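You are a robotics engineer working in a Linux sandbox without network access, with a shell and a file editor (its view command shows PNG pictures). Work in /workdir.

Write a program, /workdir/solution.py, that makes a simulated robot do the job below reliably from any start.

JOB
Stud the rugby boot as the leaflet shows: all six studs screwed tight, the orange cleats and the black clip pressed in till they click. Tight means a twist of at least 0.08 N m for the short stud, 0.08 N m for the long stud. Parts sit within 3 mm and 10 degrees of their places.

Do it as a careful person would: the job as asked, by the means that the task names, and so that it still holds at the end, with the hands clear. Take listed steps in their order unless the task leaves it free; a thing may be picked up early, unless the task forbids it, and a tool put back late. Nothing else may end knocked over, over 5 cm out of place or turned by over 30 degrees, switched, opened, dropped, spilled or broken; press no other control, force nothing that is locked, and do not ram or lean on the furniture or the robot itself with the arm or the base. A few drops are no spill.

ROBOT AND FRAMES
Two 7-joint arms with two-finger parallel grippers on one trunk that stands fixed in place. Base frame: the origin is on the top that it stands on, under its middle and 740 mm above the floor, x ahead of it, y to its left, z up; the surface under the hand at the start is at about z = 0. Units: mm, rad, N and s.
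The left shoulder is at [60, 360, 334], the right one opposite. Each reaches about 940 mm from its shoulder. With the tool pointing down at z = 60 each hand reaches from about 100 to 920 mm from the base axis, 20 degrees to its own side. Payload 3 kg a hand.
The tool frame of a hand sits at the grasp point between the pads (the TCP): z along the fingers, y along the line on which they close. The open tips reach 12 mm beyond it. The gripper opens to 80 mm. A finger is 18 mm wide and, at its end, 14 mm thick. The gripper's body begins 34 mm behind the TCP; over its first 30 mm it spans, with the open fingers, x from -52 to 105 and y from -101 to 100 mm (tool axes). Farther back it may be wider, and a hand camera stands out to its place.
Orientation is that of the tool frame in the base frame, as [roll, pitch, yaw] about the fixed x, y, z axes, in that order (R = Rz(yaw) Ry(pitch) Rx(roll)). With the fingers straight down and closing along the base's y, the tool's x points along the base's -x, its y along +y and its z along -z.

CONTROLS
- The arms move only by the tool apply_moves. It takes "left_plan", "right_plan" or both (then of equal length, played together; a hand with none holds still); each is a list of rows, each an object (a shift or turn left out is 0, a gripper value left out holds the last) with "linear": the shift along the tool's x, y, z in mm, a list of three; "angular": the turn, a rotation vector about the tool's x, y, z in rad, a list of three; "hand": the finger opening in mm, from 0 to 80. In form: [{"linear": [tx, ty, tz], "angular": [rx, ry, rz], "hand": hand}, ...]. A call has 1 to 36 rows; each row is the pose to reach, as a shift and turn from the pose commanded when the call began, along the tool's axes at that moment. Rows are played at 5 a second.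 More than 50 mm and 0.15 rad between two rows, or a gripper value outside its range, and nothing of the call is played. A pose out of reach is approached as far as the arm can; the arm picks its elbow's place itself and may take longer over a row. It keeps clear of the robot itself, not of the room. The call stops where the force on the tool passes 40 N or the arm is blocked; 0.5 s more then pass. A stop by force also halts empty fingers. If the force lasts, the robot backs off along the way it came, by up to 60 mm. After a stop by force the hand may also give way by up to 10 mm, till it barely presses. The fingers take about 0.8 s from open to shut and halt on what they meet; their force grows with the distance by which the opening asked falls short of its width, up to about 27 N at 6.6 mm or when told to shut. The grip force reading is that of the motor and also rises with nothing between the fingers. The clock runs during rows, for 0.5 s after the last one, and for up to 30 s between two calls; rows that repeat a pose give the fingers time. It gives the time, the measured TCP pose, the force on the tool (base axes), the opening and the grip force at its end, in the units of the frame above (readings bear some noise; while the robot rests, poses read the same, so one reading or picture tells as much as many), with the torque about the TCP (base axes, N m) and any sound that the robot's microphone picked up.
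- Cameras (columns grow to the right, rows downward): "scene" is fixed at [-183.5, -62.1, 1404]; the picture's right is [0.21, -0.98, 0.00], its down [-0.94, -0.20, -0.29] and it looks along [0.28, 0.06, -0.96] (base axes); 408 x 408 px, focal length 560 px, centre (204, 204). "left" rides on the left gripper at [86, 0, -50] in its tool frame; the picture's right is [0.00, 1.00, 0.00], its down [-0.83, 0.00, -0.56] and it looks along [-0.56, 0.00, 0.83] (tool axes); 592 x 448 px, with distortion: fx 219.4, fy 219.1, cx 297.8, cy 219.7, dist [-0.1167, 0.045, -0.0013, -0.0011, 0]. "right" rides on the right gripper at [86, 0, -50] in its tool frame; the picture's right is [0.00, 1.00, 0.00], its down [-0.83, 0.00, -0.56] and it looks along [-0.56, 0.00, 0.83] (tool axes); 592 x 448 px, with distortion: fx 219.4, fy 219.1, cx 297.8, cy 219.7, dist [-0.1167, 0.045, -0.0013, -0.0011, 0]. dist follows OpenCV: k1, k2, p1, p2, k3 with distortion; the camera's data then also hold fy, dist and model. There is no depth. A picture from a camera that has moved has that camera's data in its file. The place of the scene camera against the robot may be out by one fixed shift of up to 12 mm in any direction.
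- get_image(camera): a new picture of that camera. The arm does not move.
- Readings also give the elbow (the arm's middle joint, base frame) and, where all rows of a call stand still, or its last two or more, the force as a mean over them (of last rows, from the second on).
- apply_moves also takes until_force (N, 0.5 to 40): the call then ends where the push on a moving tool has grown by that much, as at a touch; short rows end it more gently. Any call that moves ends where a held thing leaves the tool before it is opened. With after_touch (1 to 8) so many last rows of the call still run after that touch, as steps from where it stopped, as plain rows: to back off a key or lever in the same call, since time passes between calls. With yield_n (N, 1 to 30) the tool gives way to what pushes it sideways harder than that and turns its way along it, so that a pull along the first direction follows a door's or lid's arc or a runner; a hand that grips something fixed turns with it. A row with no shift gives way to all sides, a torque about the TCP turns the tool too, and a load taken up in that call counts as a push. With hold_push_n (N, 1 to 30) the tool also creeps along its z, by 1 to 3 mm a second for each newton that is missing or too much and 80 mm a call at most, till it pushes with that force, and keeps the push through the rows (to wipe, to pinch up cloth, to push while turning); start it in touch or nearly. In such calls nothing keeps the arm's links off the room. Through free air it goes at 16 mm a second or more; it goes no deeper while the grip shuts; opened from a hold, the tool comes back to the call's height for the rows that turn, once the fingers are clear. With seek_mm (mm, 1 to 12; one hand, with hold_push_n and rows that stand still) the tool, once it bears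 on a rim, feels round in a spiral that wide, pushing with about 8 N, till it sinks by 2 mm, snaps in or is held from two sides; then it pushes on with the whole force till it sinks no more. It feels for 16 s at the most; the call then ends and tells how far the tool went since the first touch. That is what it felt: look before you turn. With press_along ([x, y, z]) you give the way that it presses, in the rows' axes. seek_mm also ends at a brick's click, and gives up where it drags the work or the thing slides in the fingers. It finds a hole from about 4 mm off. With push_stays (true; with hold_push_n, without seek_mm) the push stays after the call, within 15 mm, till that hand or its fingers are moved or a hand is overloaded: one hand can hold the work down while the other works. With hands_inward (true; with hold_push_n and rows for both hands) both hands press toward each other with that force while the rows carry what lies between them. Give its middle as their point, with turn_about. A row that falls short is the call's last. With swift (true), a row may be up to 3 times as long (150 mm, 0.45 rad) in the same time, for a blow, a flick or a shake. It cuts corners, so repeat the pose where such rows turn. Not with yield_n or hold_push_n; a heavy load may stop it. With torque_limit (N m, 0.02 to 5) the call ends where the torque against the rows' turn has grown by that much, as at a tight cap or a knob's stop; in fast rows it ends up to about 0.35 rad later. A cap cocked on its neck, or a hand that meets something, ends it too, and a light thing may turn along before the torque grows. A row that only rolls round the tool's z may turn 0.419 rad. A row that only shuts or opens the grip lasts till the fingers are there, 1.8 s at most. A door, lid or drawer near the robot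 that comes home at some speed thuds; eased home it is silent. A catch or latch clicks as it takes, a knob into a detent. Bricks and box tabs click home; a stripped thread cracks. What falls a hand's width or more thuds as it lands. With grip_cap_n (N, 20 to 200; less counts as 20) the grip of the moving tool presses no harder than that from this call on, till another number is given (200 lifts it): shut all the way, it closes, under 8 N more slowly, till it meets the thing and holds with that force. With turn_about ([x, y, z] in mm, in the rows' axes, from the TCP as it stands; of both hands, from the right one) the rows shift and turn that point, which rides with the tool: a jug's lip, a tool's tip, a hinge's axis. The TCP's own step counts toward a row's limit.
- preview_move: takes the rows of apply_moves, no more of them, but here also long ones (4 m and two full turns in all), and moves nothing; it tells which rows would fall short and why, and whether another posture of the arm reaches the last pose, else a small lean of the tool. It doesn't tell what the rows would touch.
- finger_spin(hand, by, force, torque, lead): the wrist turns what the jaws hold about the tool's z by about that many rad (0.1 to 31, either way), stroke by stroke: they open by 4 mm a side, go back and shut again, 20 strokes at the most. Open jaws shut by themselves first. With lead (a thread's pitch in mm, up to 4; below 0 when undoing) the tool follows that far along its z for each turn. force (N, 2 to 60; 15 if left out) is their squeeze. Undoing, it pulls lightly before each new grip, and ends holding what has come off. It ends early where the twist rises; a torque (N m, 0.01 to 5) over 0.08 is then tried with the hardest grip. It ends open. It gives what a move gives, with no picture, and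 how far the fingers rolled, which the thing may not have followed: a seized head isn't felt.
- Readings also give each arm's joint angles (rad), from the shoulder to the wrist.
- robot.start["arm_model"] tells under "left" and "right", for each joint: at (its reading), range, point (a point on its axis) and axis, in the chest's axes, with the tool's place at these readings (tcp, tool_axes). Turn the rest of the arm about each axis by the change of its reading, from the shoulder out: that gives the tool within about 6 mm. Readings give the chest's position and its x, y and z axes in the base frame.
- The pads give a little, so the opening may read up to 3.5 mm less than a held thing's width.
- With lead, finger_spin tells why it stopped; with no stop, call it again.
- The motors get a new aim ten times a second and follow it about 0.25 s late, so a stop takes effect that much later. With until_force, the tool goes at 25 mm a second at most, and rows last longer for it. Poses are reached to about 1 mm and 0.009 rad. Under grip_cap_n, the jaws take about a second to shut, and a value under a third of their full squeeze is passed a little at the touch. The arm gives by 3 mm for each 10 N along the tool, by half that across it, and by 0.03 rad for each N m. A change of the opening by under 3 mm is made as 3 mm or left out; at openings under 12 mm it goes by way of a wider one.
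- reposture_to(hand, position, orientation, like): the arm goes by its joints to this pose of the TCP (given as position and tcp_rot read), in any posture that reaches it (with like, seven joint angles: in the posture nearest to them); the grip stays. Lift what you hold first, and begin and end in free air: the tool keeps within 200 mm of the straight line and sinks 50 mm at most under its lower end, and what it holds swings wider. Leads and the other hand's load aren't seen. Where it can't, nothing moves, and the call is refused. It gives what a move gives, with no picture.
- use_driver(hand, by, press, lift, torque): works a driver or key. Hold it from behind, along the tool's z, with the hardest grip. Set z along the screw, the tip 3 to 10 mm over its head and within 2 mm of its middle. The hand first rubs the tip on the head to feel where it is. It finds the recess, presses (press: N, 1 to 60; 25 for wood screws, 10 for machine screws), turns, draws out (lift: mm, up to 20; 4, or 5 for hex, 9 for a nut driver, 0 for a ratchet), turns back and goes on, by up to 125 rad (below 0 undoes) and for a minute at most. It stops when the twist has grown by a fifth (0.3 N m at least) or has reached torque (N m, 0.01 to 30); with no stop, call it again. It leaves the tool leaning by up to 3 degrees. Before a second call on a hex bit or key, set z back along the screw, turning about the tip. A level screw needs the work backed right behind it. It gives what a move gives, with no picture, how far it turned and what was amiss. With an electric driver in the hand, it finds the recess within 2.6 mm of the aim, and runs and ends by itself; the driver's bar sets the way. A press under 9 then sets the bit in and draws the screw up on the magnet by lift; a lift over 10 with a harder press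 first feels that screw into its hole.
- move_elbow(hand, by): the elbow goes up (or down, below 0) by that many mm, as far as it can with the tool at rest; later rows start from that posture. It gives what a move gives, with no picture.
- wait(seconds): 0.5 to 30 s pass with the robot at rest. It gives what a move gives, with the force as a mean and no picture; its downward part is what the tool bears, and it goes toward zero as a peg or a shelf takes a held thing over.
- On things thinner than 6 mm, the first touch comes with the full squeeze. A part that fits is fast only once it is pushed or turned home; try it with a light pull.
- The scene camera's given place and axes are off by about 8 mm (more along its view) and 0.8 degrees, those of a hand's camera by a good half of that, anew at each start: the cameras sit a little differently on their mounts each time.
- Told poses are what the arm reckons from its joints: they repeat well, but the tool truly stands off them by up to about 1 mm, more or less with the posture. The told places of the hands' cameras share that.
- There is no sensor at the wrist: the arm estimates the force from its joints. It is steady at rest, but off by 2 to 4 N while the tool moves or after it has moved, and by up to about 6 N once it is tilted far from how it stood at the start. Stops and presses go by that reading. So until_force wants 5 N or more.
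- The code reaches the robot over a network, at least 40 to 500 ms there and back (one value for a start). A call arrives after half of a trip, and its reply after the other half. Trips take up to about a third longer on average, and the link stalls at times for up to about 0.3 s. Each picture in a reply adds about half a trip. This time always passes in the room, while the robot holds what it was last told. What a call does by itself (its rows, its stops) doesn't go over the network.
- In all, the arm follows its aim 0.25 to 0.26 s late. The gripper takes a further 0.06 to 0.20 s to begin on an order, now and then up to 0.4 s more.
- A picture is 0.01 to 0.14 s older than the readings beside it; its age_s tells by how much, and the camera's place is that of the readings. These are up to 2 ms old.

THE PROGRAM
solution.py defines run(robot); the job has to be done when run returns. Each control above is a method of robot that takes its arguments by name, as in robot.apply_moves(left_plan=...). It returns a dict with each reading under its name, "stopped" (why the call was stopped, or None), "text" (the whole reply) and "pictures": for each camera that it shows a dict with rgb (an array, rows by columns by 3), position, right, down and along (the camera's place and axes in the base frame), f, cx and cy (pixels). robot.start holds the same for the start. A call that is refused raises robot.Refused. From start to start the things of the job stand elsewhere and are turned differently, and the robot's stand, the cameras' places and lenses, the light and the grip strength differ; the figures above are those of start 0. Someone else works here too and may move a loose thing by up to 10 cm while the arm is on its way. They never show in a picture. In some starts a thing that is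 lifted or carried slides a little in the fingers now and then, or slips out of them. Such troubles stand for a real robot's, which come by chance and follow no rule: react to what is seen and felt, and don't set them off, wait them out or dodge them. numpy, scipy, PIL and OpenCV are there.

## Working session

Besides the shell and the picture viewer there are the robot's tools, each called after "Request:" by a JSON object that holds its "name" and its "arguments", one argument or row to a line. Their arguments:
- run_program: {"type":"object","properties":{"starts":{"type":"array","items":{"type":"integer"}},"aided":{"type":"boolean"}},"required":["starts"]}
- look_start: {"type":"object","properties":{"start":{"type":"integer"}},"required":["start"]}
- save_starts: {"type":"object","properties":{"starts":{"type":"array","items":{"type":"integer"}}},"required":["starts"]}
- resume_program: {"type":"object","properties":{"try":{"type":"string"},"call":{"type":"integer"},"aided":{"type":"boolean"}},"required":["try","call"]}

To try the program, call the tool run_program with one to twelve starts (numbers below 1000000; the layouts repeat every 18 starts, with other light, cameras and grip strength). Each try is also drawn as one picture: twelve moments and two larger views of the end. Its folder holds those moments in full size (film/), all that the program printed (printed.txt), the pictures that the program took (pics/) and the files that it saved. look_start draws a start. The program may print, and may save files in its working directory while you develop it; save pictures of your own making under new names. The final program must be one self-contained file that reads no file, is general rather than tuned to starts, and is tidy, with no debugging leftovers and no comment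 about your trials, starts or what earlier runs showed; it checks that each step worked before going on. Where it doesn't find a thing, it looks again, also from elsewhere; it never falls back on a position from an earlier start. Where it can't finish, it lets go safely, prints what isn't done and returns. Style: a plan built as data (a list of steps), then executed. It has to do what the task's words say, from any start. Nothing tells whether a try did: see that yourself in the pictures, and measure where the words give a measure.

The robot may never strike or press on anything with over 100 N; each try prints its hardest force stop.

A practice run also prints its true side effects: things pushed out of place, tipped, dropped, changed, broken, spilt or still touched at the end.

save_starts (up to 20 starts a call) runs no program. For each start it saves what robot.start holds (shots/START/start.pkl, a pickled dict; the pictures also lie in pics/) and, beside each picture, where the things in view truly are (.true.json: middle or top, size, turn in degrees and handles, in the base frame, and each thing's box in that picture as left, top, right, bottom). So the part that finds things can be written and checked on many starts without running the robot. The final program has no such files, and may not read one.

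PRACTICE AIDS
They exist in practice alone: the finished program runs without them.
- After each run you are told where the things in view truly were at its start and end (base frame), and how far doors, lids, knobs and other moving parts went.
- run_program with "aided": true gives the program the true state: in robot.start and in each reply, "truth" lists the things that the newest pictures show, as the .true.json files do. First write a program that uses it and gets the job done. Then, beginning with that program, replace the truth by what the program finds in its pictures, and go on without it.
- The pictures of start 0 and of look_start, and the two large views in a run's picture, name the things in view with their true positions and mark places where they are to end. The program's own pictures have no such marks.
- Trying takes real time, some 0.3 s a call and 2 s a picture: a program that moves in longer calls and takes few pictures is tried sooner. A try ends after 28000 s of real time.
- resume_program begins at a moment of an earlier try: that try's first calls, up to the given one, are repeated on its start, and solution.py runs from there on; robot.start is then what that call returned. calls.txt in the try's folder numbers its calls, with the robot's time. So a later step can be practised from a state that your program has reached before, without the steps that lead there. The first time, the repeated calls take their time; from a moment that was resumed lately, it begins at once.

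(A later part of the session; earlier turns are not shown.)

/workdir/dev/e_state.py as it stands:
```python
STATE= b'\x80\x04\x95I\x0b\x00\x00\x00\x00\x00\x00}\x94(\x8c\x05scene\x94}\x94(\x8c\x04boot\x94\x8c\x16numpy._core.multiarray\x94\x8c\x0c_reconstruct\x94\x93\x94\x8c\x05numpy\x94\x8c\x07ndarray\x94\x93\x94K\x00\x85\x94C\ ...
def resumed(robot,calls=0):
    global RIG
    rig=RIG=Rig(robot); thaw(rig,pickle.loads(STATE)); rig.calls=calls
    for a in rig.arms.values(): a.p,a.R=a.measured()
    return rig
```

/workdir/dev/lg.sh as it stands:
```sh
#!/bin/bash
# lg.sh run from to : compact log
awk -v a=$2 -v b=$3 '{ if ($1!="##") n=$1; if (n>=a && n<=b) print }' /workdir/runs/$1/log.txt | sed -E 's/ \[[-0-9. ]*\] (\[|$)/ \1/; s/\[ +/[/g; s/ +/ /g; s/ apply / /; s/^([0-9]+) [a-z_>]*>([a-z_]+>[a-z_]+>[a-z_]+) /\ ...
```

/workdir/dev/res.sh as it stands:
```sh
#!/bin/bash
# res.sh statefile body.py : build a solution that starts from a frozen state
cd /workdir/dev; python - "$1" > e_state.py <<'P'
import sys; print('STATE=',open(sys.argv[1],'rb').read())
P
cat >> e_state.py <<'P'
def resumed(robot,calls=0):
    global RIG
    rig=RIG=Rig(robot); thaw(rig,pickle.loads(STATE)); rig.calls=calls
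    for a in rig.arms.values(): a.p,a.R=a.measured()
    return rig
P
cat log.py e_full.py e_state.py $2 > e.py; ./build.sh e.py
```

Request:
{"name": "run_program", "arguments": {
  "starts": [21,27,28,29,34,38,22,23,24,26],
  "aided": true
}}

```text
start 21: the program ran to its end; ended at 907 s after 568 calls; force stops 0; side effects: none; picture: runs/023_start21/film.png
truly, at the start (base frame, mm): long stud middle [426.0, 345.0, 8.0], turned 61.0 degrees; long stud middle [263.0, 373.0, 8.0], turned 133.0 degrees; short stud middle [475.0, 56.0, 8.0], turned -81.0 degrees; short stud middle [250.0, 184.0, 8.0], turned -133.0 degrees; short stud middle [268.0, 23.0, 8.0], turned -178.0 degrees; short stud middle [493.0, 188.0, 8.0], turned -83.0 degrees; grip cleat middle [212.0, 60.0, 6.0], turned 152.0 degrees; grip cleat middle [229.0, -62.0, 6.0], turned -152.0 degrees; grip cleat middle [410.0, -297.0, 6.0], turned 153.0 degrees; grip cleat middle [485.0, -127.0, 6.0], turned 171.0 degrees; shank clip middle [472.0, 1.0, 8.0], turned -158.0 degrees; leaflet middle [623.0, 50.0, 133.0], turned -90.0 degrees; parts bin middle [601.0, 495.0, 63.0], turned -87.0 degrees; rugby boot middle [356.0, 50.0, 79.0], turned -90.0 degrees; cleat holder middle [366.0, -190.0, 8.0], turned -90.0 degrees
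truly, at the end (base frame, mm): long stud middle [426.0, 345.0, 8.0], turned 61.0 degrees; long stud middle [263.0, 373.0, 8.0], turned 133.0 degrees; short stud middle [475.0, 56.0, 8.0], turned -81.0 degrees; short stud middle [250.0, 184.0, 8.0], turned -133.0 degrees; short stud middle [268.0, 23.0, 8.0], turned -178.0 degrees; short stud middle [493.0, 188.0, 8.0], turned -83.0 degrees; grip cleat middle [212.0, 60.0, 6.0], turned 152.0 degrees; grip cleat middle [229.0, -62.0, 6.0], turned -152.0 degrees; grip cleat middle [352.0, -50.0, 129.0], turned -90.0 degrees; grip cleat middle [380.0, 108.0, 125.0], turned -90.0 degrees; shank clip middle [430.0, 3.0, 11.0], turned 147.0 degrees; parts bin middle [601.0, 495.0, 63.0], turned -87.0 degrees; clipboard middle [601.0, -395.0, 9.0], turned -176.0 degrees; stud holder middle [319.0, 293.0, 8.0], turned -113.0 degrees; cleat holder middle [366.0, -190.0, 8.0], turned -90.0 degrees
press in clip 1: the right fingers stand 20.2 mm apart on a part 48 mm wide
press in clip 1: the right fingers stand 11.0 mm apart on a part 48 mm wide
press in clip 1: the right fingers stand 14.2 mm apart on a part 48 mm wide
press in clip 1: the right fingers stand 14.2 mm apart on a part 38 mm wide
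press in clip 1: the left fingers stand 14.3 mm apart on a part 38 mm wide
press in clip 1: the left fingers stand 14.2 mm apart on a part 51 mm wide
Not done: press in clip 1; screw in long stud 1; screw in short stud 3
66@77 66@77 156@213 225@298 563@892 568@907

start 27: the program ran to its end; ended at 1328 s after 863 calls; force stops 0; side effects: none; picture: runs/023_start27/film.png
truly, at the start (base frame, mm): long stud middle [391.0, 340.0, 8.0], turned 118.0 degrees; long stud middle [223.0, 323.0, 8.0], turned 102.0 degrees; short stud middle [389.0, 7.0, 8.0], turned 5.0 degrees; short stud middle [183.0, 51.0, 8.0], turned 171.0 degrees; short stud middle [455.0, 259.0, 8.0], turned 33.0 degrees; short stud middle [222.0, 151.0, 8.0], turned 153.0 degrees; grip cleat middle [390.0, -50.0, 6.0], turned -164.0 degrees; grip cleat middle [441.0, -116.0, 6.0], turned 41.0 degrees; grip cleat middle [119.0, -217.0, 6.0], turned 96.0 degrees; grip cleat middle [194.0, -91.0, 6.0], turned -102.0 degrees; shank clip middle [179.0, -14.0, 8.0], turned -16.0 degrees; leaflet middle [573.0, 0.0, 133.0], turned -90.0 degrees; parts bin middle [551.0, 445.0, 63.0], turned -87.0 degrees; rugby boot middle [306.0, 0.0, 79.0], turned -90.0 degrees; stud holder middle [316.0, 235.0, 8.0], turned -90.0 degrees
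truly, at the end (base frame, mm): long stud middle [391.0, 340.0, 8.0], turned 118.0 degrees; long stud middle [345.0, 93.0, 123.0], turned -82.0 degrees; short stud middle [389.0, 7.0, 8.0], turned 5.0 degrees; short stud middle [183.0, 51.0, 8.0], turned 171.0 degrees; short stud middle [521.0, -303.0, 12.0], turned 71.0 degrees; short stud middle [222.0, 151.0, 8.0], turned 153.0 degrees; grip cleat middle [356.0, -391.0, 6.0], turned 23.0 degrees; grip cleat middle [348.0, 54.0, 120.0], turned -88.0 degrees; grip cleat middle [296.0, -323.0, 6.0], turned 170.0 degrees; grip cleat middle [326.0, -106.0, 130.0], turned -88.0 degrees; shank clip middle [329.0, 8.0, 127.0], turned 92.0 degrees; parts bin middle [551.0, 445.0, 63.0], turned -87.0 degrees; clipboard middle [551.0, -445.0, 9.0], turned -176.0 degrees; cleat holder middle [316.0, -240.0, 8.0], turned -90.0 degrees; stud holder middle [316.0, 235.0, 8.0], turned -90.0 degrees
press in cleat 4: the left hand stopped 2 mm short on its way (stopped in row 12 (left hand): the held thing left the tool; the commanded pose is now the measured one)
press in clip 1: the right fingers stand 20.4 mm apart on a part 48 mm wide
screw in short stud 3: the short stud did not come tight
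screw in short stud 3: the short stud did not come tight
screw in short stud 3: the short stud did not come tight
screw in short stud 3: the short stud did not come tight
screw in short stud 3: the short stud did not come tight
screw in short stud 3: the short stud did not come tight
Not done: screw in short stud 3
66@75 66@75 146@206 341@493 438@649 556@950 861@1322 863@1328

start 28: the program ran to its end; ended at 990 s after 493 calls; force stops 0; side effects: none; picture: runs/023_start28/film.png
truly, at the start (base frame, mm): long stud middle [253.0, 276.0, 8.0], turned -16.0 degrees; long stud middle [237.0, 323.0, 8.0], turned -71.0 degrees; short stud middle [410.0, 456.0, 8.0], turned -46.0 degrees; short stud middle [501.0, 309.0, 8.0], turned 119.0 degrees; short stud middle [393.0, 313.0, 8.0], turned 150.0 degrees; short stud middle [460.0, 44.0, 8.0], turned -137.0 degrees; grip cleat middle [447.0, 260.0, 6.0], turned -127.0 degrees; grip cleat middle [181.0, -172.0, 6.0], turned 101.0 degrees; grip cleat middle [205.0, 68.0, 6.0], turned 155.0 degrees; grip cleat middle [193.0, -16.0, 6.0], turned -72.0 degrees; shank clip middle [181.0, 124.0, 8.0], turned 51.0 degrees; leaflet middle [623.0, 150.0, 133.0], turned -90.0 degrees; rugby boot middle [356.0, 150.0, 79.0], turned -90.0 degrees; cleat holder middle [366.0, -90.0, 8.0], turned -90.0 degrees; parts bin middle [601.0, 595.0, 63.0], turned -87.0 degrees
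truly, at the end (base frame, mm): long stud middle [379.0, 246.0, 127.0], turned -85.0 degrees; long stud middle [237.0, 323.0, 8.0], turned -71.0 degrees; short stud middle [410.0, 456.0, 8.0], turned -46.0 degrees; short stud middle [501.0, 309.0, 8.0], turned 119.0 degrees; short stud middle [393.0, 313.0, 8.0], turned 150.0 degrees; short stud middle [385.0, 77.0, 132.0], turned -89.0 degrees; grip cleat middle [382.0, 207.0, 125.0], turned -90.0 degrees; grip cleat middle [181.0, -172.0, 6.0], turned 101.0 degrees; grip cleat middle [354.0, 48.0, 129.0], turned -89.0 degrees; grip cleat middle [193.0, -16.0, 6.0], turned -72.0 degrees; shank clip middle [360.0, 162.0, 127.0], turned 90.0 degrees; stud holder middle [349.0, 367.0, 8.0], turned -82.0 degrees; parts bin middle [601.0, 595.0, 63.0], turned -87.0 degrees; rugby boot middle [357.0, 150.0, 79.0], turned -90.0 degrees; clipboard middle [601.0, -295.0, 9.0], turned -176.0 degrees
The boot is studded.
65@86 65@86 150@237 205@309 296@433 394@711 491@985 493@990

start 29: the program ran to its end; ended at 1190 s after 639 calls; force stops 0; side effects: none; picture: runs/023_start29/film.png
truly, at the start (base frame, mm): long stud middle [222.0, -22.0, 8.0], turned 0.0 degrees; long stud middle [266.0, 233.0, 8.0], turned -95.0 degrees; short stud middle [498.0, 276.0, 8.0], turned -166.0 degrees; short stud middle [439.0, 2.0, 8.0], turned 47.0 degrees; short stud middle [284.0, 164.0, 8.0], turned -98.0 degrees; short stud middle [474.0, 87.0, 8.0], turned 176.0 degrees; grip cleat middle [157.0, -131.0, 6.0], turned -146.0 degrees; grip cleat middle [382.0, -299.0, 6.0], turned -110.0 degrees; grip cleat middle [275.0, -64.0, 6.0], turned -7.0 degrees; grip cleat middle [488.0, -41.0, 6.0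], turned -29.0 degrees; shank clip middle [153.0, -55.0, 8.0], turned -23.0 degrees; leaflet middle [623.0, 50.0, 133.0], turned -90.0 degrees; cleat holder middle [366.0, -190.0, 8.0], turned -90.0 degrees; rugby boot middle [356.0, 50.0, 79.0], turned -90.0 degrees; stud holder middle [366.0, 285.0, 8.0], turned -90.0 degrees; parts bin middle [601.0, 495.0, 63.0], turned -87.0 degrees
truly, at the end (base frame, mm): long stud middle [380.0, 148.0, 127.0], turned -86.0 degrees; long stud middle [266.0, 233.0, 8.0], turned -95.0 degrees; short stud middle [498.0, 276.0, 8.0], turned -166.0 degrees; short stud middle [439.0, 2.0, 8.0], turned 47.0 degrees; short stud middle [380.0, -22.0, 132.0], turned -91.0 degrees; short stud middle [474.0, 87.0, 8.0], turned 176.0 degrees; grip cleat middle [161.0, -205.0, 6.0], turned -170.0 degrees; grip cleat middle [348.0, -49.0, 128.0], turned -93.0 degrees; grip cleat middle [275.0, -64.0, 6.0], turned -7.0 degrees; grip cleat middle [381.0, 109.0, 125.0], turned -94.0 degrees; shank clip middle [358.0, 64.0, 127.0], turned 87.0 degrees; parts bin middle [601.0, 495.0, 63.0], turned -87.0 degrees; clipboard middle [601.0, -395.0, 9.0], turned -176.0 degrees; stud holder middle [366.0, 285.0, 8.0], turned -90.0 degrees; cleat holder middle [366.0, -190.0, 8.0], turned -90.0 degrees
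The boot is studded.
67@86 67@86 323@441 391@540 443@632 531@895 637@1184 639@1190

start 34: the program ran to its end; ended at 1140 s after 545 calls; force stops 0; side effects: none; picture: runs/023_start34/film.png
truly, at the start (base frame, mm): long stud middle [225.0, 115.0, 8.0], turned 162.0 degrees; long stud middle [274.0, 290.0, 8.0], turned 177.0 degrees; short stud middle [266.0, -9.0, 8.0], turned -121.0 degrees; short stud middle [407.0, 406.0, 8.0], turned -117.0 degrees; short stud middle [482.0, 238.0, 8.0], turned -20.0 degrees; short stud middle [298.0, 198.0, 8.0], turned 95.0 degrees; grip cleat middle [426.0, 92.0, 6.0], turned 59.0 degrees; grip cleat middle [259.0, -182.0, 6.0], turned -15.0 degrees; grip cleat middle [287.0, 109.0, 6.0], turned -75.0 degrees; grip cleat middle [472.0, -77.0, 6.0], turned 28.0 degrees; shank clip middle [196.0, -26.0, 8.0], turned 171.0 degrees; leaflet middle [616.0, 51.0, 133.0], turned -91.0 degrees; stud holder middle [366.0, 285.0, 8.0], turned -90.0 degrees; rugby boot middle [356.0, 50.0, 79.0], turned -90.0 degrees; parts bin middle [601.0, 495.0, 63.0], turned -87.0 degrees; cleat holder middle [366.0, -190.0, 8.0], turned -90.0 degrees
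truly, at the end (base frame, mm): long stud middle [380.0, 146.0, 127.0], turned -87.0 degrees; long stud middle [274.0, 290.0, 8.0], turned 177.0 degrees; short stud middle [266.0, -9.0, 8.0], turned -121.0 degrees; short stud middle [407.0, 406.0, 8.0], turned -117.0 degrees; short stud middle [381.0, -24.0, 132.0], turned -89.0 degrees; short stud middle [298.0, 198.0, 8.0], turned 95.0 degrees; grip cleat middle [348.0, -51.0, 129.0], turned -92.0 degrees; grip cleat middle [259.0, -182.0, 6.0], turned -15.0 degrees; grip cleat middle [287.0, 109.0, 6.0], turned -75.0 degrees; grip cleat middle [381.0, 107.0, 125.0], turned 89.0 degrees; shank clip middle [359.0, 62.0, 127.0], turned 89.0 degrees; parts bin middle [601.0, 495.0, 63.0], turned -87.0 degrees; clipboard middle [601.0, -395.0, 9.0], turned -176.0 degrees; stud holder middle [366.0, 285.0, 8.0], turned -90.0 degrees; cleat holder middle [366.0, -190.0, 8.0], turned -90.0 degrees
press in cleat 1: the left fingers stand 0.0 mm apart on a part 20 mm wide
The boot is studded.
65@90 65@90 207@329 291@450 345@556 452@854 543@1134 545@1140

start 38: the program ran to its end; ended at 1195 s after 628 calls; force stops 0; side effects: none; picture: runs/023_start38/film.png
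truly, at the start (base frame, mm): long stud middle [237.0, 224.0, 8.0], turned -15.0 degrees; long stud middle [443.0, -47.0, 8.0], turned 145.0 degrees; short stud middle [330.0, 101.0, 8.0], turned 135.0 degrees; short stud middle [264.0, 8.0, 8.0], turned -19.0 degrees; short stud middle [498.0, 129.0, 8.0], turned -99.0 degrees; short stud middle [457.0, 132.0, 8.0], turned 140.0 degrees; grip cleat middle [475.0, -94.0, 6.0], turned -83.0 degrees; grip cleat middle [284.0, -55.0, 6.0], turned 40.0 degrees; grip cleat middle [190.0, -147.0, 6.0], turned 159.0 degrees; grip cleat middle [240.0, 68.0, 6.0], turned -98.0 degrees; shank clip middle [464.0, 55.0, 8.0], turned -173.0 degrees; leaflet middle [623.0, -50.0, 133.0], turned -90.0 degrees; rugby boot middle [356.0, -50.0, 79.0], turned -90.0 degrees; parts bin middle [601.0, 395.0, 63.0], turned -87.0 degrees; stud holder middle [366.0, 185.0, 8.0], turned -90.0 degrees; cleat holder middle [366.0, -290.0, 8.0], turned -90.0 degrees
truly, at the end (base frame, mm): long stud middle [237.0, 224.0, 8.0], turned -15.0 degrees; long stud middle [379.0, 46.0, 127.0], turned -127.0 degrees; short stud middle [381.0, -124.0, 132.0], turned -89.0 degrees; short stud middle [264.0, 8.0, 8.0], turned -19.0 degrees; short stud middle [498.0, 129.0, 8.0], turned -99.0 degrees; short stud middle [457.0, 132.0, 8.0], turned 140.0 degrees; grip cleat middle [349.0, -152.0, 129.0], turned -93.0 degrees; grip cleat middle [140.0, 20.0, 6.0], turned -132.0 degrees; grip cleat middle [381.0, 6.0, 125.0], turned -94.0 degrees; grip cleat middle [240.0, 68.0, 6.0], turned -98.0 degrees; shank clip middle [358.0, -38.0, 127.0], turned -92.0 degrees; parts bin middle [601.0, 395.0, 63.0], turned -87.0 degrees; clipboard middle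 [601.0, -495.0, 9.0], turned -176.0 degrees; cleat holder middle [366.0, -290.0, 8.0], turned -90.0 degrees; stud holder middle [366.0, 185.0, 8.0], turned -90.0 degrees
The boot is studded.
71@90 71@90 289@440 370@546 451@655 541@938 626@1189 628@1195

start 22: the program ran to its end; ended at 1320 s after 787 calls; force stops 0; side effects: none; picture: runs/023_start22/film.png
truly, at the start (base frame, mm): long stud middle [269.0, 46.0, 8.0], turned 121.0 degrees; long stud middle [245.0, -13.0, 8.0], turned 58.0 degrees; short stud middle [278.0, 239.0, 8.0], turned -116.0 degrees; short stud middle [474.0, 89.0, 8.0], turned -94.0 degrees; short stud middle [440.0, 12.0, 8.0], turned -123.0 degrees; short stud middle [387.0, 306.0, 8.0], turned -27.0 degrees; grip cleat middle [476.0, -217.0, 6.0], turned -136.0 degrees; grip cleat middle [266.0, -201.0, 6.0], turned 52.0 degrees; grip cleat middle [449.0, -39.0, 6.0], turned -142.0 degrees; grip cleat middle [174.0, -70.0, 6.0], turned 149.0 degrees; shank clip middle [237.0, -86.0, 8.0], turned 30.0 degrees; parts bin middle [601.0, 395.0, 63.0], turned -87.0 degrees; cleat holder middle [366.0, -290.0, 8.0], turned -90.0 degrees; rugby boot middle [356.0, -50.0, 79.0], turned -90.0 degrees; leaflet middle [619.0, -25.0, 133.0], turned -91.0 degrees; clipboard middle [601.0, -495.0, 9.0], turned -176.0 degrees
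truly, at the end (base frame, mm): long stud middle [166.0, 16.0, 8.0], turned 47.0 degrees; long stud middle [377.0, 48.0, 127.0], turned -82.0 degrees; short stud middle [387.0, -122.0, 132.0], turned -86.0 degrees; short stud middle [332.0, 306.0, 8.0], turned -74.0 degrees; short stud middle [452.0, 32.0, 8.0], turned 63.0 degrees; short stud middle [328.0, 285.0, 8.0], turned -33.0 degrees; grip cleat middle [431.0, -31.0, 6.0], turned -39.0 degrees; grip cleat middle [381.0, 9.0, 125.0], turned -91.0 degrees; grip cleat middle [453.0, -41.0, 6.0], turned -133.0 degrees; grip cleat middle [356.0, -151.0, 129.0], turned -90.0 degrees; shank clip middle [361.0, -37.0, 127.0], turned 91.0 degrees; parts bin middle [601.0, 395.0, 63.0], turned -87.0 degrees; clipboard middle [601.0, -495.0, 9.0], turned -176.0 degrees; cleat holder middle [366.0, -290.0, 8.0], turned -90.0 degrees; stud holder middle [366.0, 185.0, 8.0], turned -90.0 degrees
press in cleat 1: the left hand stopped 316 mm short on its way (stopped in row 16 (left hand): the held thing left the tool; the commanded pose is now the measured one)
press in cleat 1: the left fingers stand 0.0 mm apart on a part 13 mm wide
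press in cleat 1: the left fingers stand 13.9 mm apart on a part 12 mm wide
press in cleat 1: the left hand stopped 459 mm short on its way (stopped in row 6 (left hand): the held thing left the tool; the commanded pose is now the measured one)
screw in long stud 1: the left fingers stand 14.5 mm apart on a part 26 mm wide
screw in short stud 3: the left hand stopped 10 mm short (stopped in row 1 (left hand): the force on the tool changed by as much as was asked; the commanded pose now lies on the row's line, as far along as the tool got)
The boot is studded.
65@70 65@70 307@400 369@469 510@658 628@970 785@1315 787@1320

start 23: the program ran to its end; ended at 915 s after 462 calls; force stops 0; side effects: none; picture: runs/023_start23/film.png
truly, at the start (base frame, mm): long stud middle [264.0, 408.0, 8.0], turned 158.0 degrees; long stud middle [278.0, 247.0, 8.0], turned 59.0 degrees; short stud middle [227.0, 194.0, 8.0], turned 130.0 degrees; short stud middle [468.0, 402.0, 8.0], turned -49.0 degrees; short stud middle [356.0, 304.0, 8.0], turned -107.0 degrees; short stud middle [442.0, 48.0, 8.0], turned -14.0 degrees; grip cleat middle [439.0, 247.0, 6.0], turned 10.0 degrees; grip cleat middle [214.0, 90.0, 6.0], turned -63.0 degrees; grip cleat middle [318.0, -20.0, 6.0], turned -54.0 degrees; grip cleat middle [450.0, -20.0, 6.0], turned -31.0 degrees; shank clip middle [121.0, -148.0, 8.0], turned -132.0 degrees; leaflet middle [600.0, 115.0, 133.0], turned -95.0 degrees; rugby boot middle [356.0, 150.0, 79.0], turned -90.0 degrees; parts bin middle [601.0, 595.0, 63.0], turned -87.0 degrees; stud holder middle [366.0, 385.0, 8.0], turned -90.0 degrees; cleat holder middle [366.0, -90.0, 8.0], turned -90.0 degrees
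truly, at the end (base frame, mm): long stud middle [264.0, 408.0, 8.0], turned 158.0 degrees; long stud middle [379.0, 245.0, 127.0], turned -83.0 degrees; short stud middle [227.0, 194.0, 8.0], turned 130.0 degrees; short stud middle [386.0, 75.0, 132.0], turned -89.0 degrees; short stud middle [356.0, 304.0, 8.0], turned -107.0 degrees; short stud middle [442.0, 48.0, 8.0], turned -14.0 degrees; grip cleat middle [382.0, 206.0, 125.0], turned -89.0 degrees; grip cleat middle [355.0, 47.0, 129.0], turned -90.0 degrees; grip cleat middle [318.0, -20.0, 6.0], turned -54.0 degrees; grip cleat middle [450.0, -20.0, 6.0], turned -31.0 degrees; shank clip middle [361.0, 160.0, 127.0], turned -89.0 degrees; stud holder middle [366.0, 385.0, 8.0], turned -90.0 degrees; parts bin middle [601.0, 595.0, 63.0], turned -87.0 degrees; rugby boot middle [358.0, 148.0, 79.0], turned -90.0 degrees; clipboard middle [601.0, -295.0, 9.0], turned -176.0 degrees
The boot is studded.
65@80 65@80 156@227 245@339 307@422 372@649 459@907 462@915

start 24: the program ran to its end; ended at 563 s after 368 calls; force stops 1, the hardest at 40 N; side effects: none; picture: runs/023_start24/film.png
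truly, at the start (base frame, mm): long stud middle [222.0, 164.0, 8.0], turned -158.0 degrees; long stud middle [446.0, -15.0, 8.0], turned -70.0 degrees; short stud middle [246.0, -27.0, 8.0], turned -168.0 degrees; short stud middle [494.0, 133.0, 8.0], turned -146.0 degrees; short stud middle [407.0, 407.0, 8.0], turned -109.0 degrees; short stud middle [434.0, 57.0, 8.0], turned 151.0 degrees; grip cleat middle [170.0, -134.0, 6.0], turned 132.0 degrees; grip cleat middle [473.0, -103.0, 6.0], turned 65.0 degrees; grip cleat middle [343.0, -307.0, 6.0], turned 22.0 degrees; grip cleat middle [335.0, -110.0, 6.0], turned 165.0 degrees; shank clip middle [416.0, -73.0, 7.0], turned 87.0 degrees; rugby boot middle [356.0, 50.0, 79.0], turned -90.0 degrees; clipboard middle [601.0, -395.0, 9.0], turned -176.0 degrees; leaflet middle [623.0, 50.0, 133.0], turned -90.0 degrees; cleat holder middle [366.0, -190.0, 8.0], turned -90.0 degrees; stud holder middle [366.0, 285.0, 8.0], turned -90.0 degrees
truly, at the end (base frame, mm): long stud middle [222.0, 164.0, 8.0], turned -158.0 degrees; long stud middle [446.0, -15.0, 8.0], turned -70.0 degrees; short stud middle [246.0, -27.0, 8.0], turned -168.0 degrees; short stud middle [494.0, 133.0, 8.0], turned -146.0 degrees; short stud middle [407.0, 407.0, 8.0], turned -109.0 degrees; short stud middle [434.0, 57.0, 8.0], turned 151.0 degrees; grip cleat middle [170.0, -134.0, 6.0], turned 132.0 degrees; grip cleat middle [380.0, 108.0, 125.0], turned -89.0 degrees; grip cleat middle [343.0, -307.0, 6.0], turned 22.0 degrees; grip cleat middle [355.0, -51.0, 129.0], turned -89.0 degrees; shank clip middle [417.0, -58.0, 7.0], turned 109.0 degrees; parts bin middle [601.0, 495.0, 63.0], turned -87.0 degrees; clipboard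 middle [601.0, -395.0, 9.0], turned -176.0 degrees; stud holder middle [366.0, 285.0, 8.0], turned -90.0 degrees; cleat holder middle [366.0, -190.0, 8.0], turned -90.0 degrees
press in clip 1: the right fingers stand 26.0 mm apart on a part 51 mm wide
press in clip 1: no hand has room to grip the clip at [416. -56.]
press in clip 1: no hand has room to grip the clip at [416. -56.]
press in clip 1: no hand has room to grip the clip at [416. -56.]
press in clip 1: no hand has room to grip the clip at [416. -56.]
press in clip 1: no hand has room to grip the clip at [416. -56.]
Not done: press in clip 1; screw in long stud 1; screw in short stud 3
65@77 65@77 168@234 255@343 366@545 368@563

start 26: the program ran to its end; ended at 995 s after 519 calls; force stops 0; side effects: none; picture: runs/023_start26/film.png
truly, at the start (base frame, mm): long stud middle [389.0, 174.0, 8.0], turned -23.0 degrees; grip cleat middle [420.0, -151.0, 6.0], turned 156.0 degrees; grip cleat middle [393.0, -105.0, 6.0], turned -170.0 degrees; grip cleat middle [402.0, 11.0, 6.0], turned 35.0 degrees; shank clip middle [376.0, -391.0, 8.0], turned 12.0 degrees; leaflet middle [573.0, 0.0, 133.0], turned -90.0 degrees; rugby boot middle [306.0, 0.0, 79.0], turned -90.0 degrees; clipboard middle [551.0, -445.0, 9.0], turned -176.0 degrees; cleat holder middle [316.0, -240.0, 8.0], turned -90.0 degrees; stud holder middle [316.0, 235.0, 8.0], turned -90.0 degrees; parts bin middle [551.0, 445.0, 63.0], turned -87.0 degrees
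truly, at the end (base frame, mm): long stud middle [329.0, 97.0, 127.0], turned -84.0 degrees; long stud middle [389.0, 174.0, 8.0], turned -23.0 degrees; short stud middle [209.0, 288.0, 8.0], turned -43.0 degrees; short stud middle [333.0, -73.0, 132.0], turned -89.0 degrees; short stud middle [214.0, -6.0, 8.0], turned -35.0 degrees; grip cleat middle [178.0, -144.0, 6.0], turned 147.0 degrees; grip cleat middle [301.0, -101.0, 129.0], turned -91.0 degrees; grip cleat middle [393.0, -105.0, 6.0], turned -170.0 degrees; grip cleat middle [332.0, 58.0, 125.0], turned -92.0 degrees; shank clip middle [310.0, 13.0, 127.0], turned 89.0 degrees; parts bin middle [551.0, 445.0, 63.0], turned -87.0 degrees; clipboard middle [551.0, -445.0, 9.0], turned -176.0 degrees; cleat holder middle [316.0, -240.0, 8.0], turned -90.0 degrees; stud holder middle [316.0, 235.0, 8.0], turned -90.0 degrees
The boot is studded.
65@71 65@71 159@226 246@330 310@426 403@703 517@990 519@994
```

```bash
cd /workdir/runs
cat > /workdir/dev/fit.sh <<'E'
#!/bin/bash
# fit.sh run from to : contact phases, compact
python3 - "$@" <<'P'
import sys,re
run,a,b=sys.argv[1],int(sys.argv[2]),int(sys.argv[3]); n=0; out=''
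for l in open(f'/workdir/runs/{run}/log.txt'):
    if l[0].isdigit(): n=int(l.split()[0])
    if not a<=n<=b: continue
    if l.startswith('## boot'):
        v=re.search(r'\[([^]]*)\] (\d+)',l); t=re.search(r'rugby b (\[[^]]*\] y\S+ t\S+)',l); out+=f"\n boot {' '.join(v[1].split())} n{v[2]} {t[1] if t else ''} |"
    elif l.startswith('## rise'): out+=' r'+l.split()[2]
    elif l.startswith(('## STEP','## TROUBLE')): out+='\n'+l[3:100].strip()
    elif re.search('bear_down|snap_in>line|catch_thread>line|finge ',l):
        p=re.search(r'p=\[([^]]*)\]',l)[1].split(); F=re.search(r'F=\[([^]]*)\]',l)[1].split()
        k='b' if 'bear_down' in l else 'S' if 'finge ' in l else ''
        if k=='b' and not out.rstrip().split()[-1].startswith('b'): out+=f'\n   {n} ({p[0]},{p[1]})'
        out+=f" {k}{p[2]}:{F[2]}"+(' SNAP' if 'heard' in l else '')+(' '+' '.join(re.findall(r'rolled: (\S+?)\'|(rose)',l)[0]) if k=='S' else '')+(' TIGHT' if 'rose' in l else '')
print(out)
P
E
/workdir/dev/fit.sh 023_start27 0 660 | cut -c1-330; /workdir/dev/fit.sh 023_start29 66 330 | cut -c1-250
```

```text
STEP find the boot
 boot 303.79 0.26 126.52 -0.27 0.32 0.71 n11 [306.0, 0.0, 79.0] y-90.0 t0 |
 boot 306.03 -4.02 125.95 -0.68 0.64 0.62 n10 [306.0, 0.0, 79.0] y-90.0 t0 |
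 boot 310.5 -1.72 126.36 0.31 0.52 0.65 n11 [306.0, 0.0, 79.0] y-90.0 t0 |
 boot 303.95 -0.38 127.01 -0.3 0.22 0.94 n11 [306.0, 0.0, 79.0] y-90.0 t0 |
 boot 312.5 1.18 118.4 -0.31 0.38 1.22 n11 [306.0, 0.0, 79.0] y-90.0 t0 |
 boot 309.1 -6.4 118.99 -0.03 -0.34 1.07 n9 [306.0, 0.0, 79.0] y-90.0 t0 |
 boot 301.75 -2.79 118.95 -0.13 0.83 1.15 n11 [306.0, 0.0, 79.0] y-90.0 t0 |
 boot 311.78 0.64 117.98 -0.09 -0.21 1.1 n11 [306.0, 0.0, 79.0] y-90.0 t0 |
STEP map the table
STEP press in cleat 1
 boot 306.65 -0.49 123.56 0.2 0.06 -0.41 n5 [306.0, 0.0, 79.0] y-90.0 t0 |
   131 (330.5,57.2) b137.2:0. b136.:-0.2 b135.2:0.4 b134.8:4.6 134.6:6.9 134.6:9.3 134.5:11.8 134.3:13.7 133.4:14.8 SNAP
 boot 307.21 -0.41 123.46 0.27 0.04 0.28 n4 [306.0, 0.0, 79.0] y-90.0 t0 |
STEP press in cleat 4
TROUBLE the left hand stopped 2 mm short on its way (stopped in row 12 (left hand): the held thin
 boot 308.27 -0.76 122.92 -0.45 0.18 0.17 n6 [306.0, 0.0, 79.0] y-90.0 t0 |
   327 (304.1,-102.8) b142.:0.6 b140.1:-0.1 b139.1:-0.6 b138.5:1.8 138.4:4.5 138.3:7.3 138.2:10.4 137.3:10.8 SNAP
 boot 308.34 -0.74 123.39 -0.1 0.43 0.81 n7 [306.0, 0.0, 79.0] y-89.0 t0 |
STEP press in clip 1
TROUBLE the right fingers stand 20.4 mm apart on a part 48 mm wide
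 boot 308.62 -0.43 123.14 -0.04 0.84 1.74 n6 [306.0, 0.0, 79.0] y-89.0 t0 |
   420 (311.4,11.7) b143.2:4.7 149.5:-1.3
   423 (310.4,13.3) b140.9:1. b139.9:2. b139.7:3.9 139.7:5.8 139.6:9. 139.5:14.9 139.3:17.8 139.2:21. 138.3:22.5 SNAP
 boot 308.05 -0.26 123.02 0.1 -1.3 1.56 n6 [306.0, 0.0, 79.0] y-89.0 t0 |
STEP screw in long stud 1
 boot 308.29 -0.48 123.03 0.05 0.01 1.3 n3 [306.0, 0.0, 79.0] y-89.0 t0 |
   538 (328.2,96.6) b136.4:0.7 b136.3:5.8 136.1:5.6 141.5:-6.8 rinf r5.0 139.7:-3.7 136.4:1.3 S134.3:0.1 16.93  S132.7:0.4 18.85  S132.4:0.3 0.384  TIGHT
 boot 309.89 2.29 122.89 0.07 0.01 1.32 n4 [308.0, 4.0, 79.0] y-89.0 t0 |
STEP screw in short stud 3
 boot 310.07 2.57 122.87 0.07 0.01 1.3 n5 [308.0, 4.0, 79.0] y-89.0 t0 |
   653 (337.6,-71.) b142.7:-0.5 b141.8:-0.6 b140.1:0.6 b139.2:0.1 b138.7:2.8 138.3:3.7

 boot 356.28 53.4 118.96 -0.2 0.61 0.18 n11 [356.0, 50.0, 79.0] y-90.0 t0 |
 boot 357.45 49.85 119.09 0.25 -0.28 0.17 n9 [356.0, 50.0, 79.0] y-90.0 t0 |
 boot 354.29 48.7 119.29 0.29 0.49 0.08 n11 [356.0, 50.0, 79.0] y-90.0 t0 |
 boot 355.48 53.06 118.92 -0.36 -0.05 0.24 n11 [356.0, 50.0, 79.0] y-90.0 t0 |
STEP map the table
STEP press in cleat 1
 boot 354.78 50.06 123.09 -0. -0.05 -0.06 n5 [356.0, 50.0, 79.0] y-90.0 t0 |
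   308 (378.9,106.8) b137.6:3. b135.2:1.9 b134.8:2.9 b134.7:4.3 134.4:8.2 134.4:10.2 134.2:12.3 133.7:14.2 133.2:15.2 SNAP
 boot 354.81 50.23 123.17 0.14 0.05 0.2 n4 [356.0, 50.0, 79.0] y-90.0 t0 |
STEP press in cleat 4
```

```bash
cd /workdir/dev; wc -l src/*.py; cat build.sh; cat src/00_head.py src/10_geom.py
```

```text
   23 src/00_head.py
  109 src/10_geom.py
  108 src/20_kin.py
  176 src/30_motion.py
   74 src/40_view.py
  111 src/45_boot.py
   83 src/50_parts.py
   63 src/60_scene.py
  111 src/62_find.py
   92 src/63_match.py
  178 src/65_plan.py
   59 src/70_rig.py
  132 src/75_look.py
  154 src/80_handle.py
  157 src/85_fit.py
   52 src/90_job.py
 1682 total
#!/bin/bash
# build.sh [experiment.py]
cd /workdir/dev; cat src/*.py > sol.py
if [ -n "$1" ]; then cat sol.py dbg.py $1 > ../solution.py; else cp sol.py ../solution.py; fi
"""Stud the rugby boot: two long studs, four short studs, four cleats, then the clip.

Studs and cleats lie on their sides. One hand pinches a part at its foot, the other takes it over
along its axis and fits it from above. Units are mm, rad and N, in the robot's base frame.
"""
from dataclasses import dataclass, field, replace
from functools import cache, partial
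from itertools import islice

import cv2
import numpy as np
from scipy import ndimage
from scipy.optimize import least_squares, minimize
from scipy.spatial import ConvexHull
from scipy.spatial.transform import Rotation

SIDES = ("left", "right")
UP = np.array([0.0, 0.0, 1.0])


class Trouble(Exception):
    """A step did not work; the message says what was seen or felt."""


# ---------------------------------------------------------------- geometry

def vec(*values):
    return np.array(values, float)


def norm(v):
    return np.linalg.norm(v, axis=-1)


def unit(v):
    return v / norm(v)[..., None]


def combinations(*values):
    return [v.ravel() for v in np.meshgrid(*values)]


def wrap(angle, middle=0.0):
    return (angle - middle + np.pi) % (2 * np.pi) - np.pi + middle


def turn(axis, angle):
    """Rotation matrices about the x (0), y (1) or z (2) axis."""
    angle = np.asarray(angle, float)
    i, j = (axis + 1) % 3, (axis + 2) % 3
    R = np.zeros(angle.shape + (3, 3))
    R[..., axis, axis] = 1
    R[..., i, i] = R[..., j, j] = np.cos(angle)
    R[..., j, i] = np.sin(angle)
    R[..., i, j] = -R[..., j, i]
    return R


def exp_rot(w):
    w = np.asarray(w, float)
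    return Rotation.from_rotvec(w.reshape(-1, 3)).as_matrix().reshape(w.shape + (3,))


def log_rot(R):
    return Rotation.from_matrix(R.reshape(-1, 3, 3)).as_rotvec().reshape(R.shape[:-1])


def inv(R):
    return np.swapaxes(R, -1, -2)


def apply(R, v):
    return (R @ np.asarray(v, float)[..., None])[..., 0]


def frame(z, x):
    """The axes whose z is given and whose x lies nearest to the given one."""
    z = unit(np.asarray(z, float))
    x = unit(x - z * np.dot(x, z))
    return np.stack([x, np.cross(z, x), z], 1)


def tool(yaw, pitch=0.0, roll=0.0):
    """Fingers down; at yaw 0 they close along y and the camera is on the robot's side."""
    return turn(2, yaw) @ turn(1, np.pi) @ turn(1, pitch) @ turn(0, roll)


def heading(v):
    return np.arctan2(v[..., 1], v[..., 0])


def box(centre, half, R=np.eye(3)):
    """A box as five rows: its three axes (as columns), its centre and its half sizes."""
    centre = np.asarray(centre, float)
    out = np.empty(np.broadcast_shapes(centre.shape[:-1], R.shape[:-2]) + (5, 3))
    out[..., :3, :], out[..., 3, :], out[..., 4, :] = R, centre, half
    return out


def span(x, y, z, R=np.eye(3)):
    """A box from its ranges along three axes."""
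    lo, hi = np.transpose([x, y, z]).astype(float)
    return box((lo + hi) / 2, (hi - lo) / 2, R)


def top(b):
    return b[3, 2] + np.abs(b[2]) @ b[4]


def placed(boxes, p, R):
    """Boxes (..., k, 5, 3) of a body, put at the poses p (..., 3), R (..., 3, 3)."""
    R = R[..., None, :, :]
    return box(p[..., None, :] + apply(R, boxes[..., 3, :]), boxes[..., 4, :], R @ boxes[..., :3, :])


def box_gaps(a, b, reach=40.0):
    """Least gap, up to reach, from each box of a (..., 5, 3) to the boxes b (k, 5, 3)."""
    shape, a = a.shape[:-2], a.reshape(-1, 5, 3)
    gaps = np.full(len(a), float(reach))
    local = np.einsum("kji,nkj->nki", b[:, :3], a[:, None, 3] - b[:, 3])
    i, k = np.nonzero(norm(np.maximum(np.abs(local) - b[:, 4], 0)) < norm(a[:, 4])[:, None] + reach)
    C, t, ha, hb = inv(b[k, :3]) @ a[i, :3], local[i, k], a[i, 4], b[k, 4]
    best = np.maximum((np.abs(t) - hb - apply(np.abs(C), ha)).max(1, initial=-np.inf),
                      (np.abs(apply(inv(C), t)) - ha - apply(np.abs(inv(C)), hb)).max(1, initial=-np.inf))
    near = best < reach
    i, C, t, ha, hb, best = (v[near] for v in (i, C, t, ha, hb, best))
    axes = np.cross(np.eye(3)[None, :, None], inv(C)[:, None]).reshape(-1, 9, 3)
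    apart = np.abs(apply(axes, t)) - apply(np.abs(axes), hb) - apply(np.abs(axes @ C), ha)
    apart = np.where(norm(axes) > 0.05, apart / np.maximum(norm(axes), 0.05), -np.inf)
    np.minimum.at(gaps, i, np.maximum(best, apart.max(1)))
    return gaps.reshape(shape)
```

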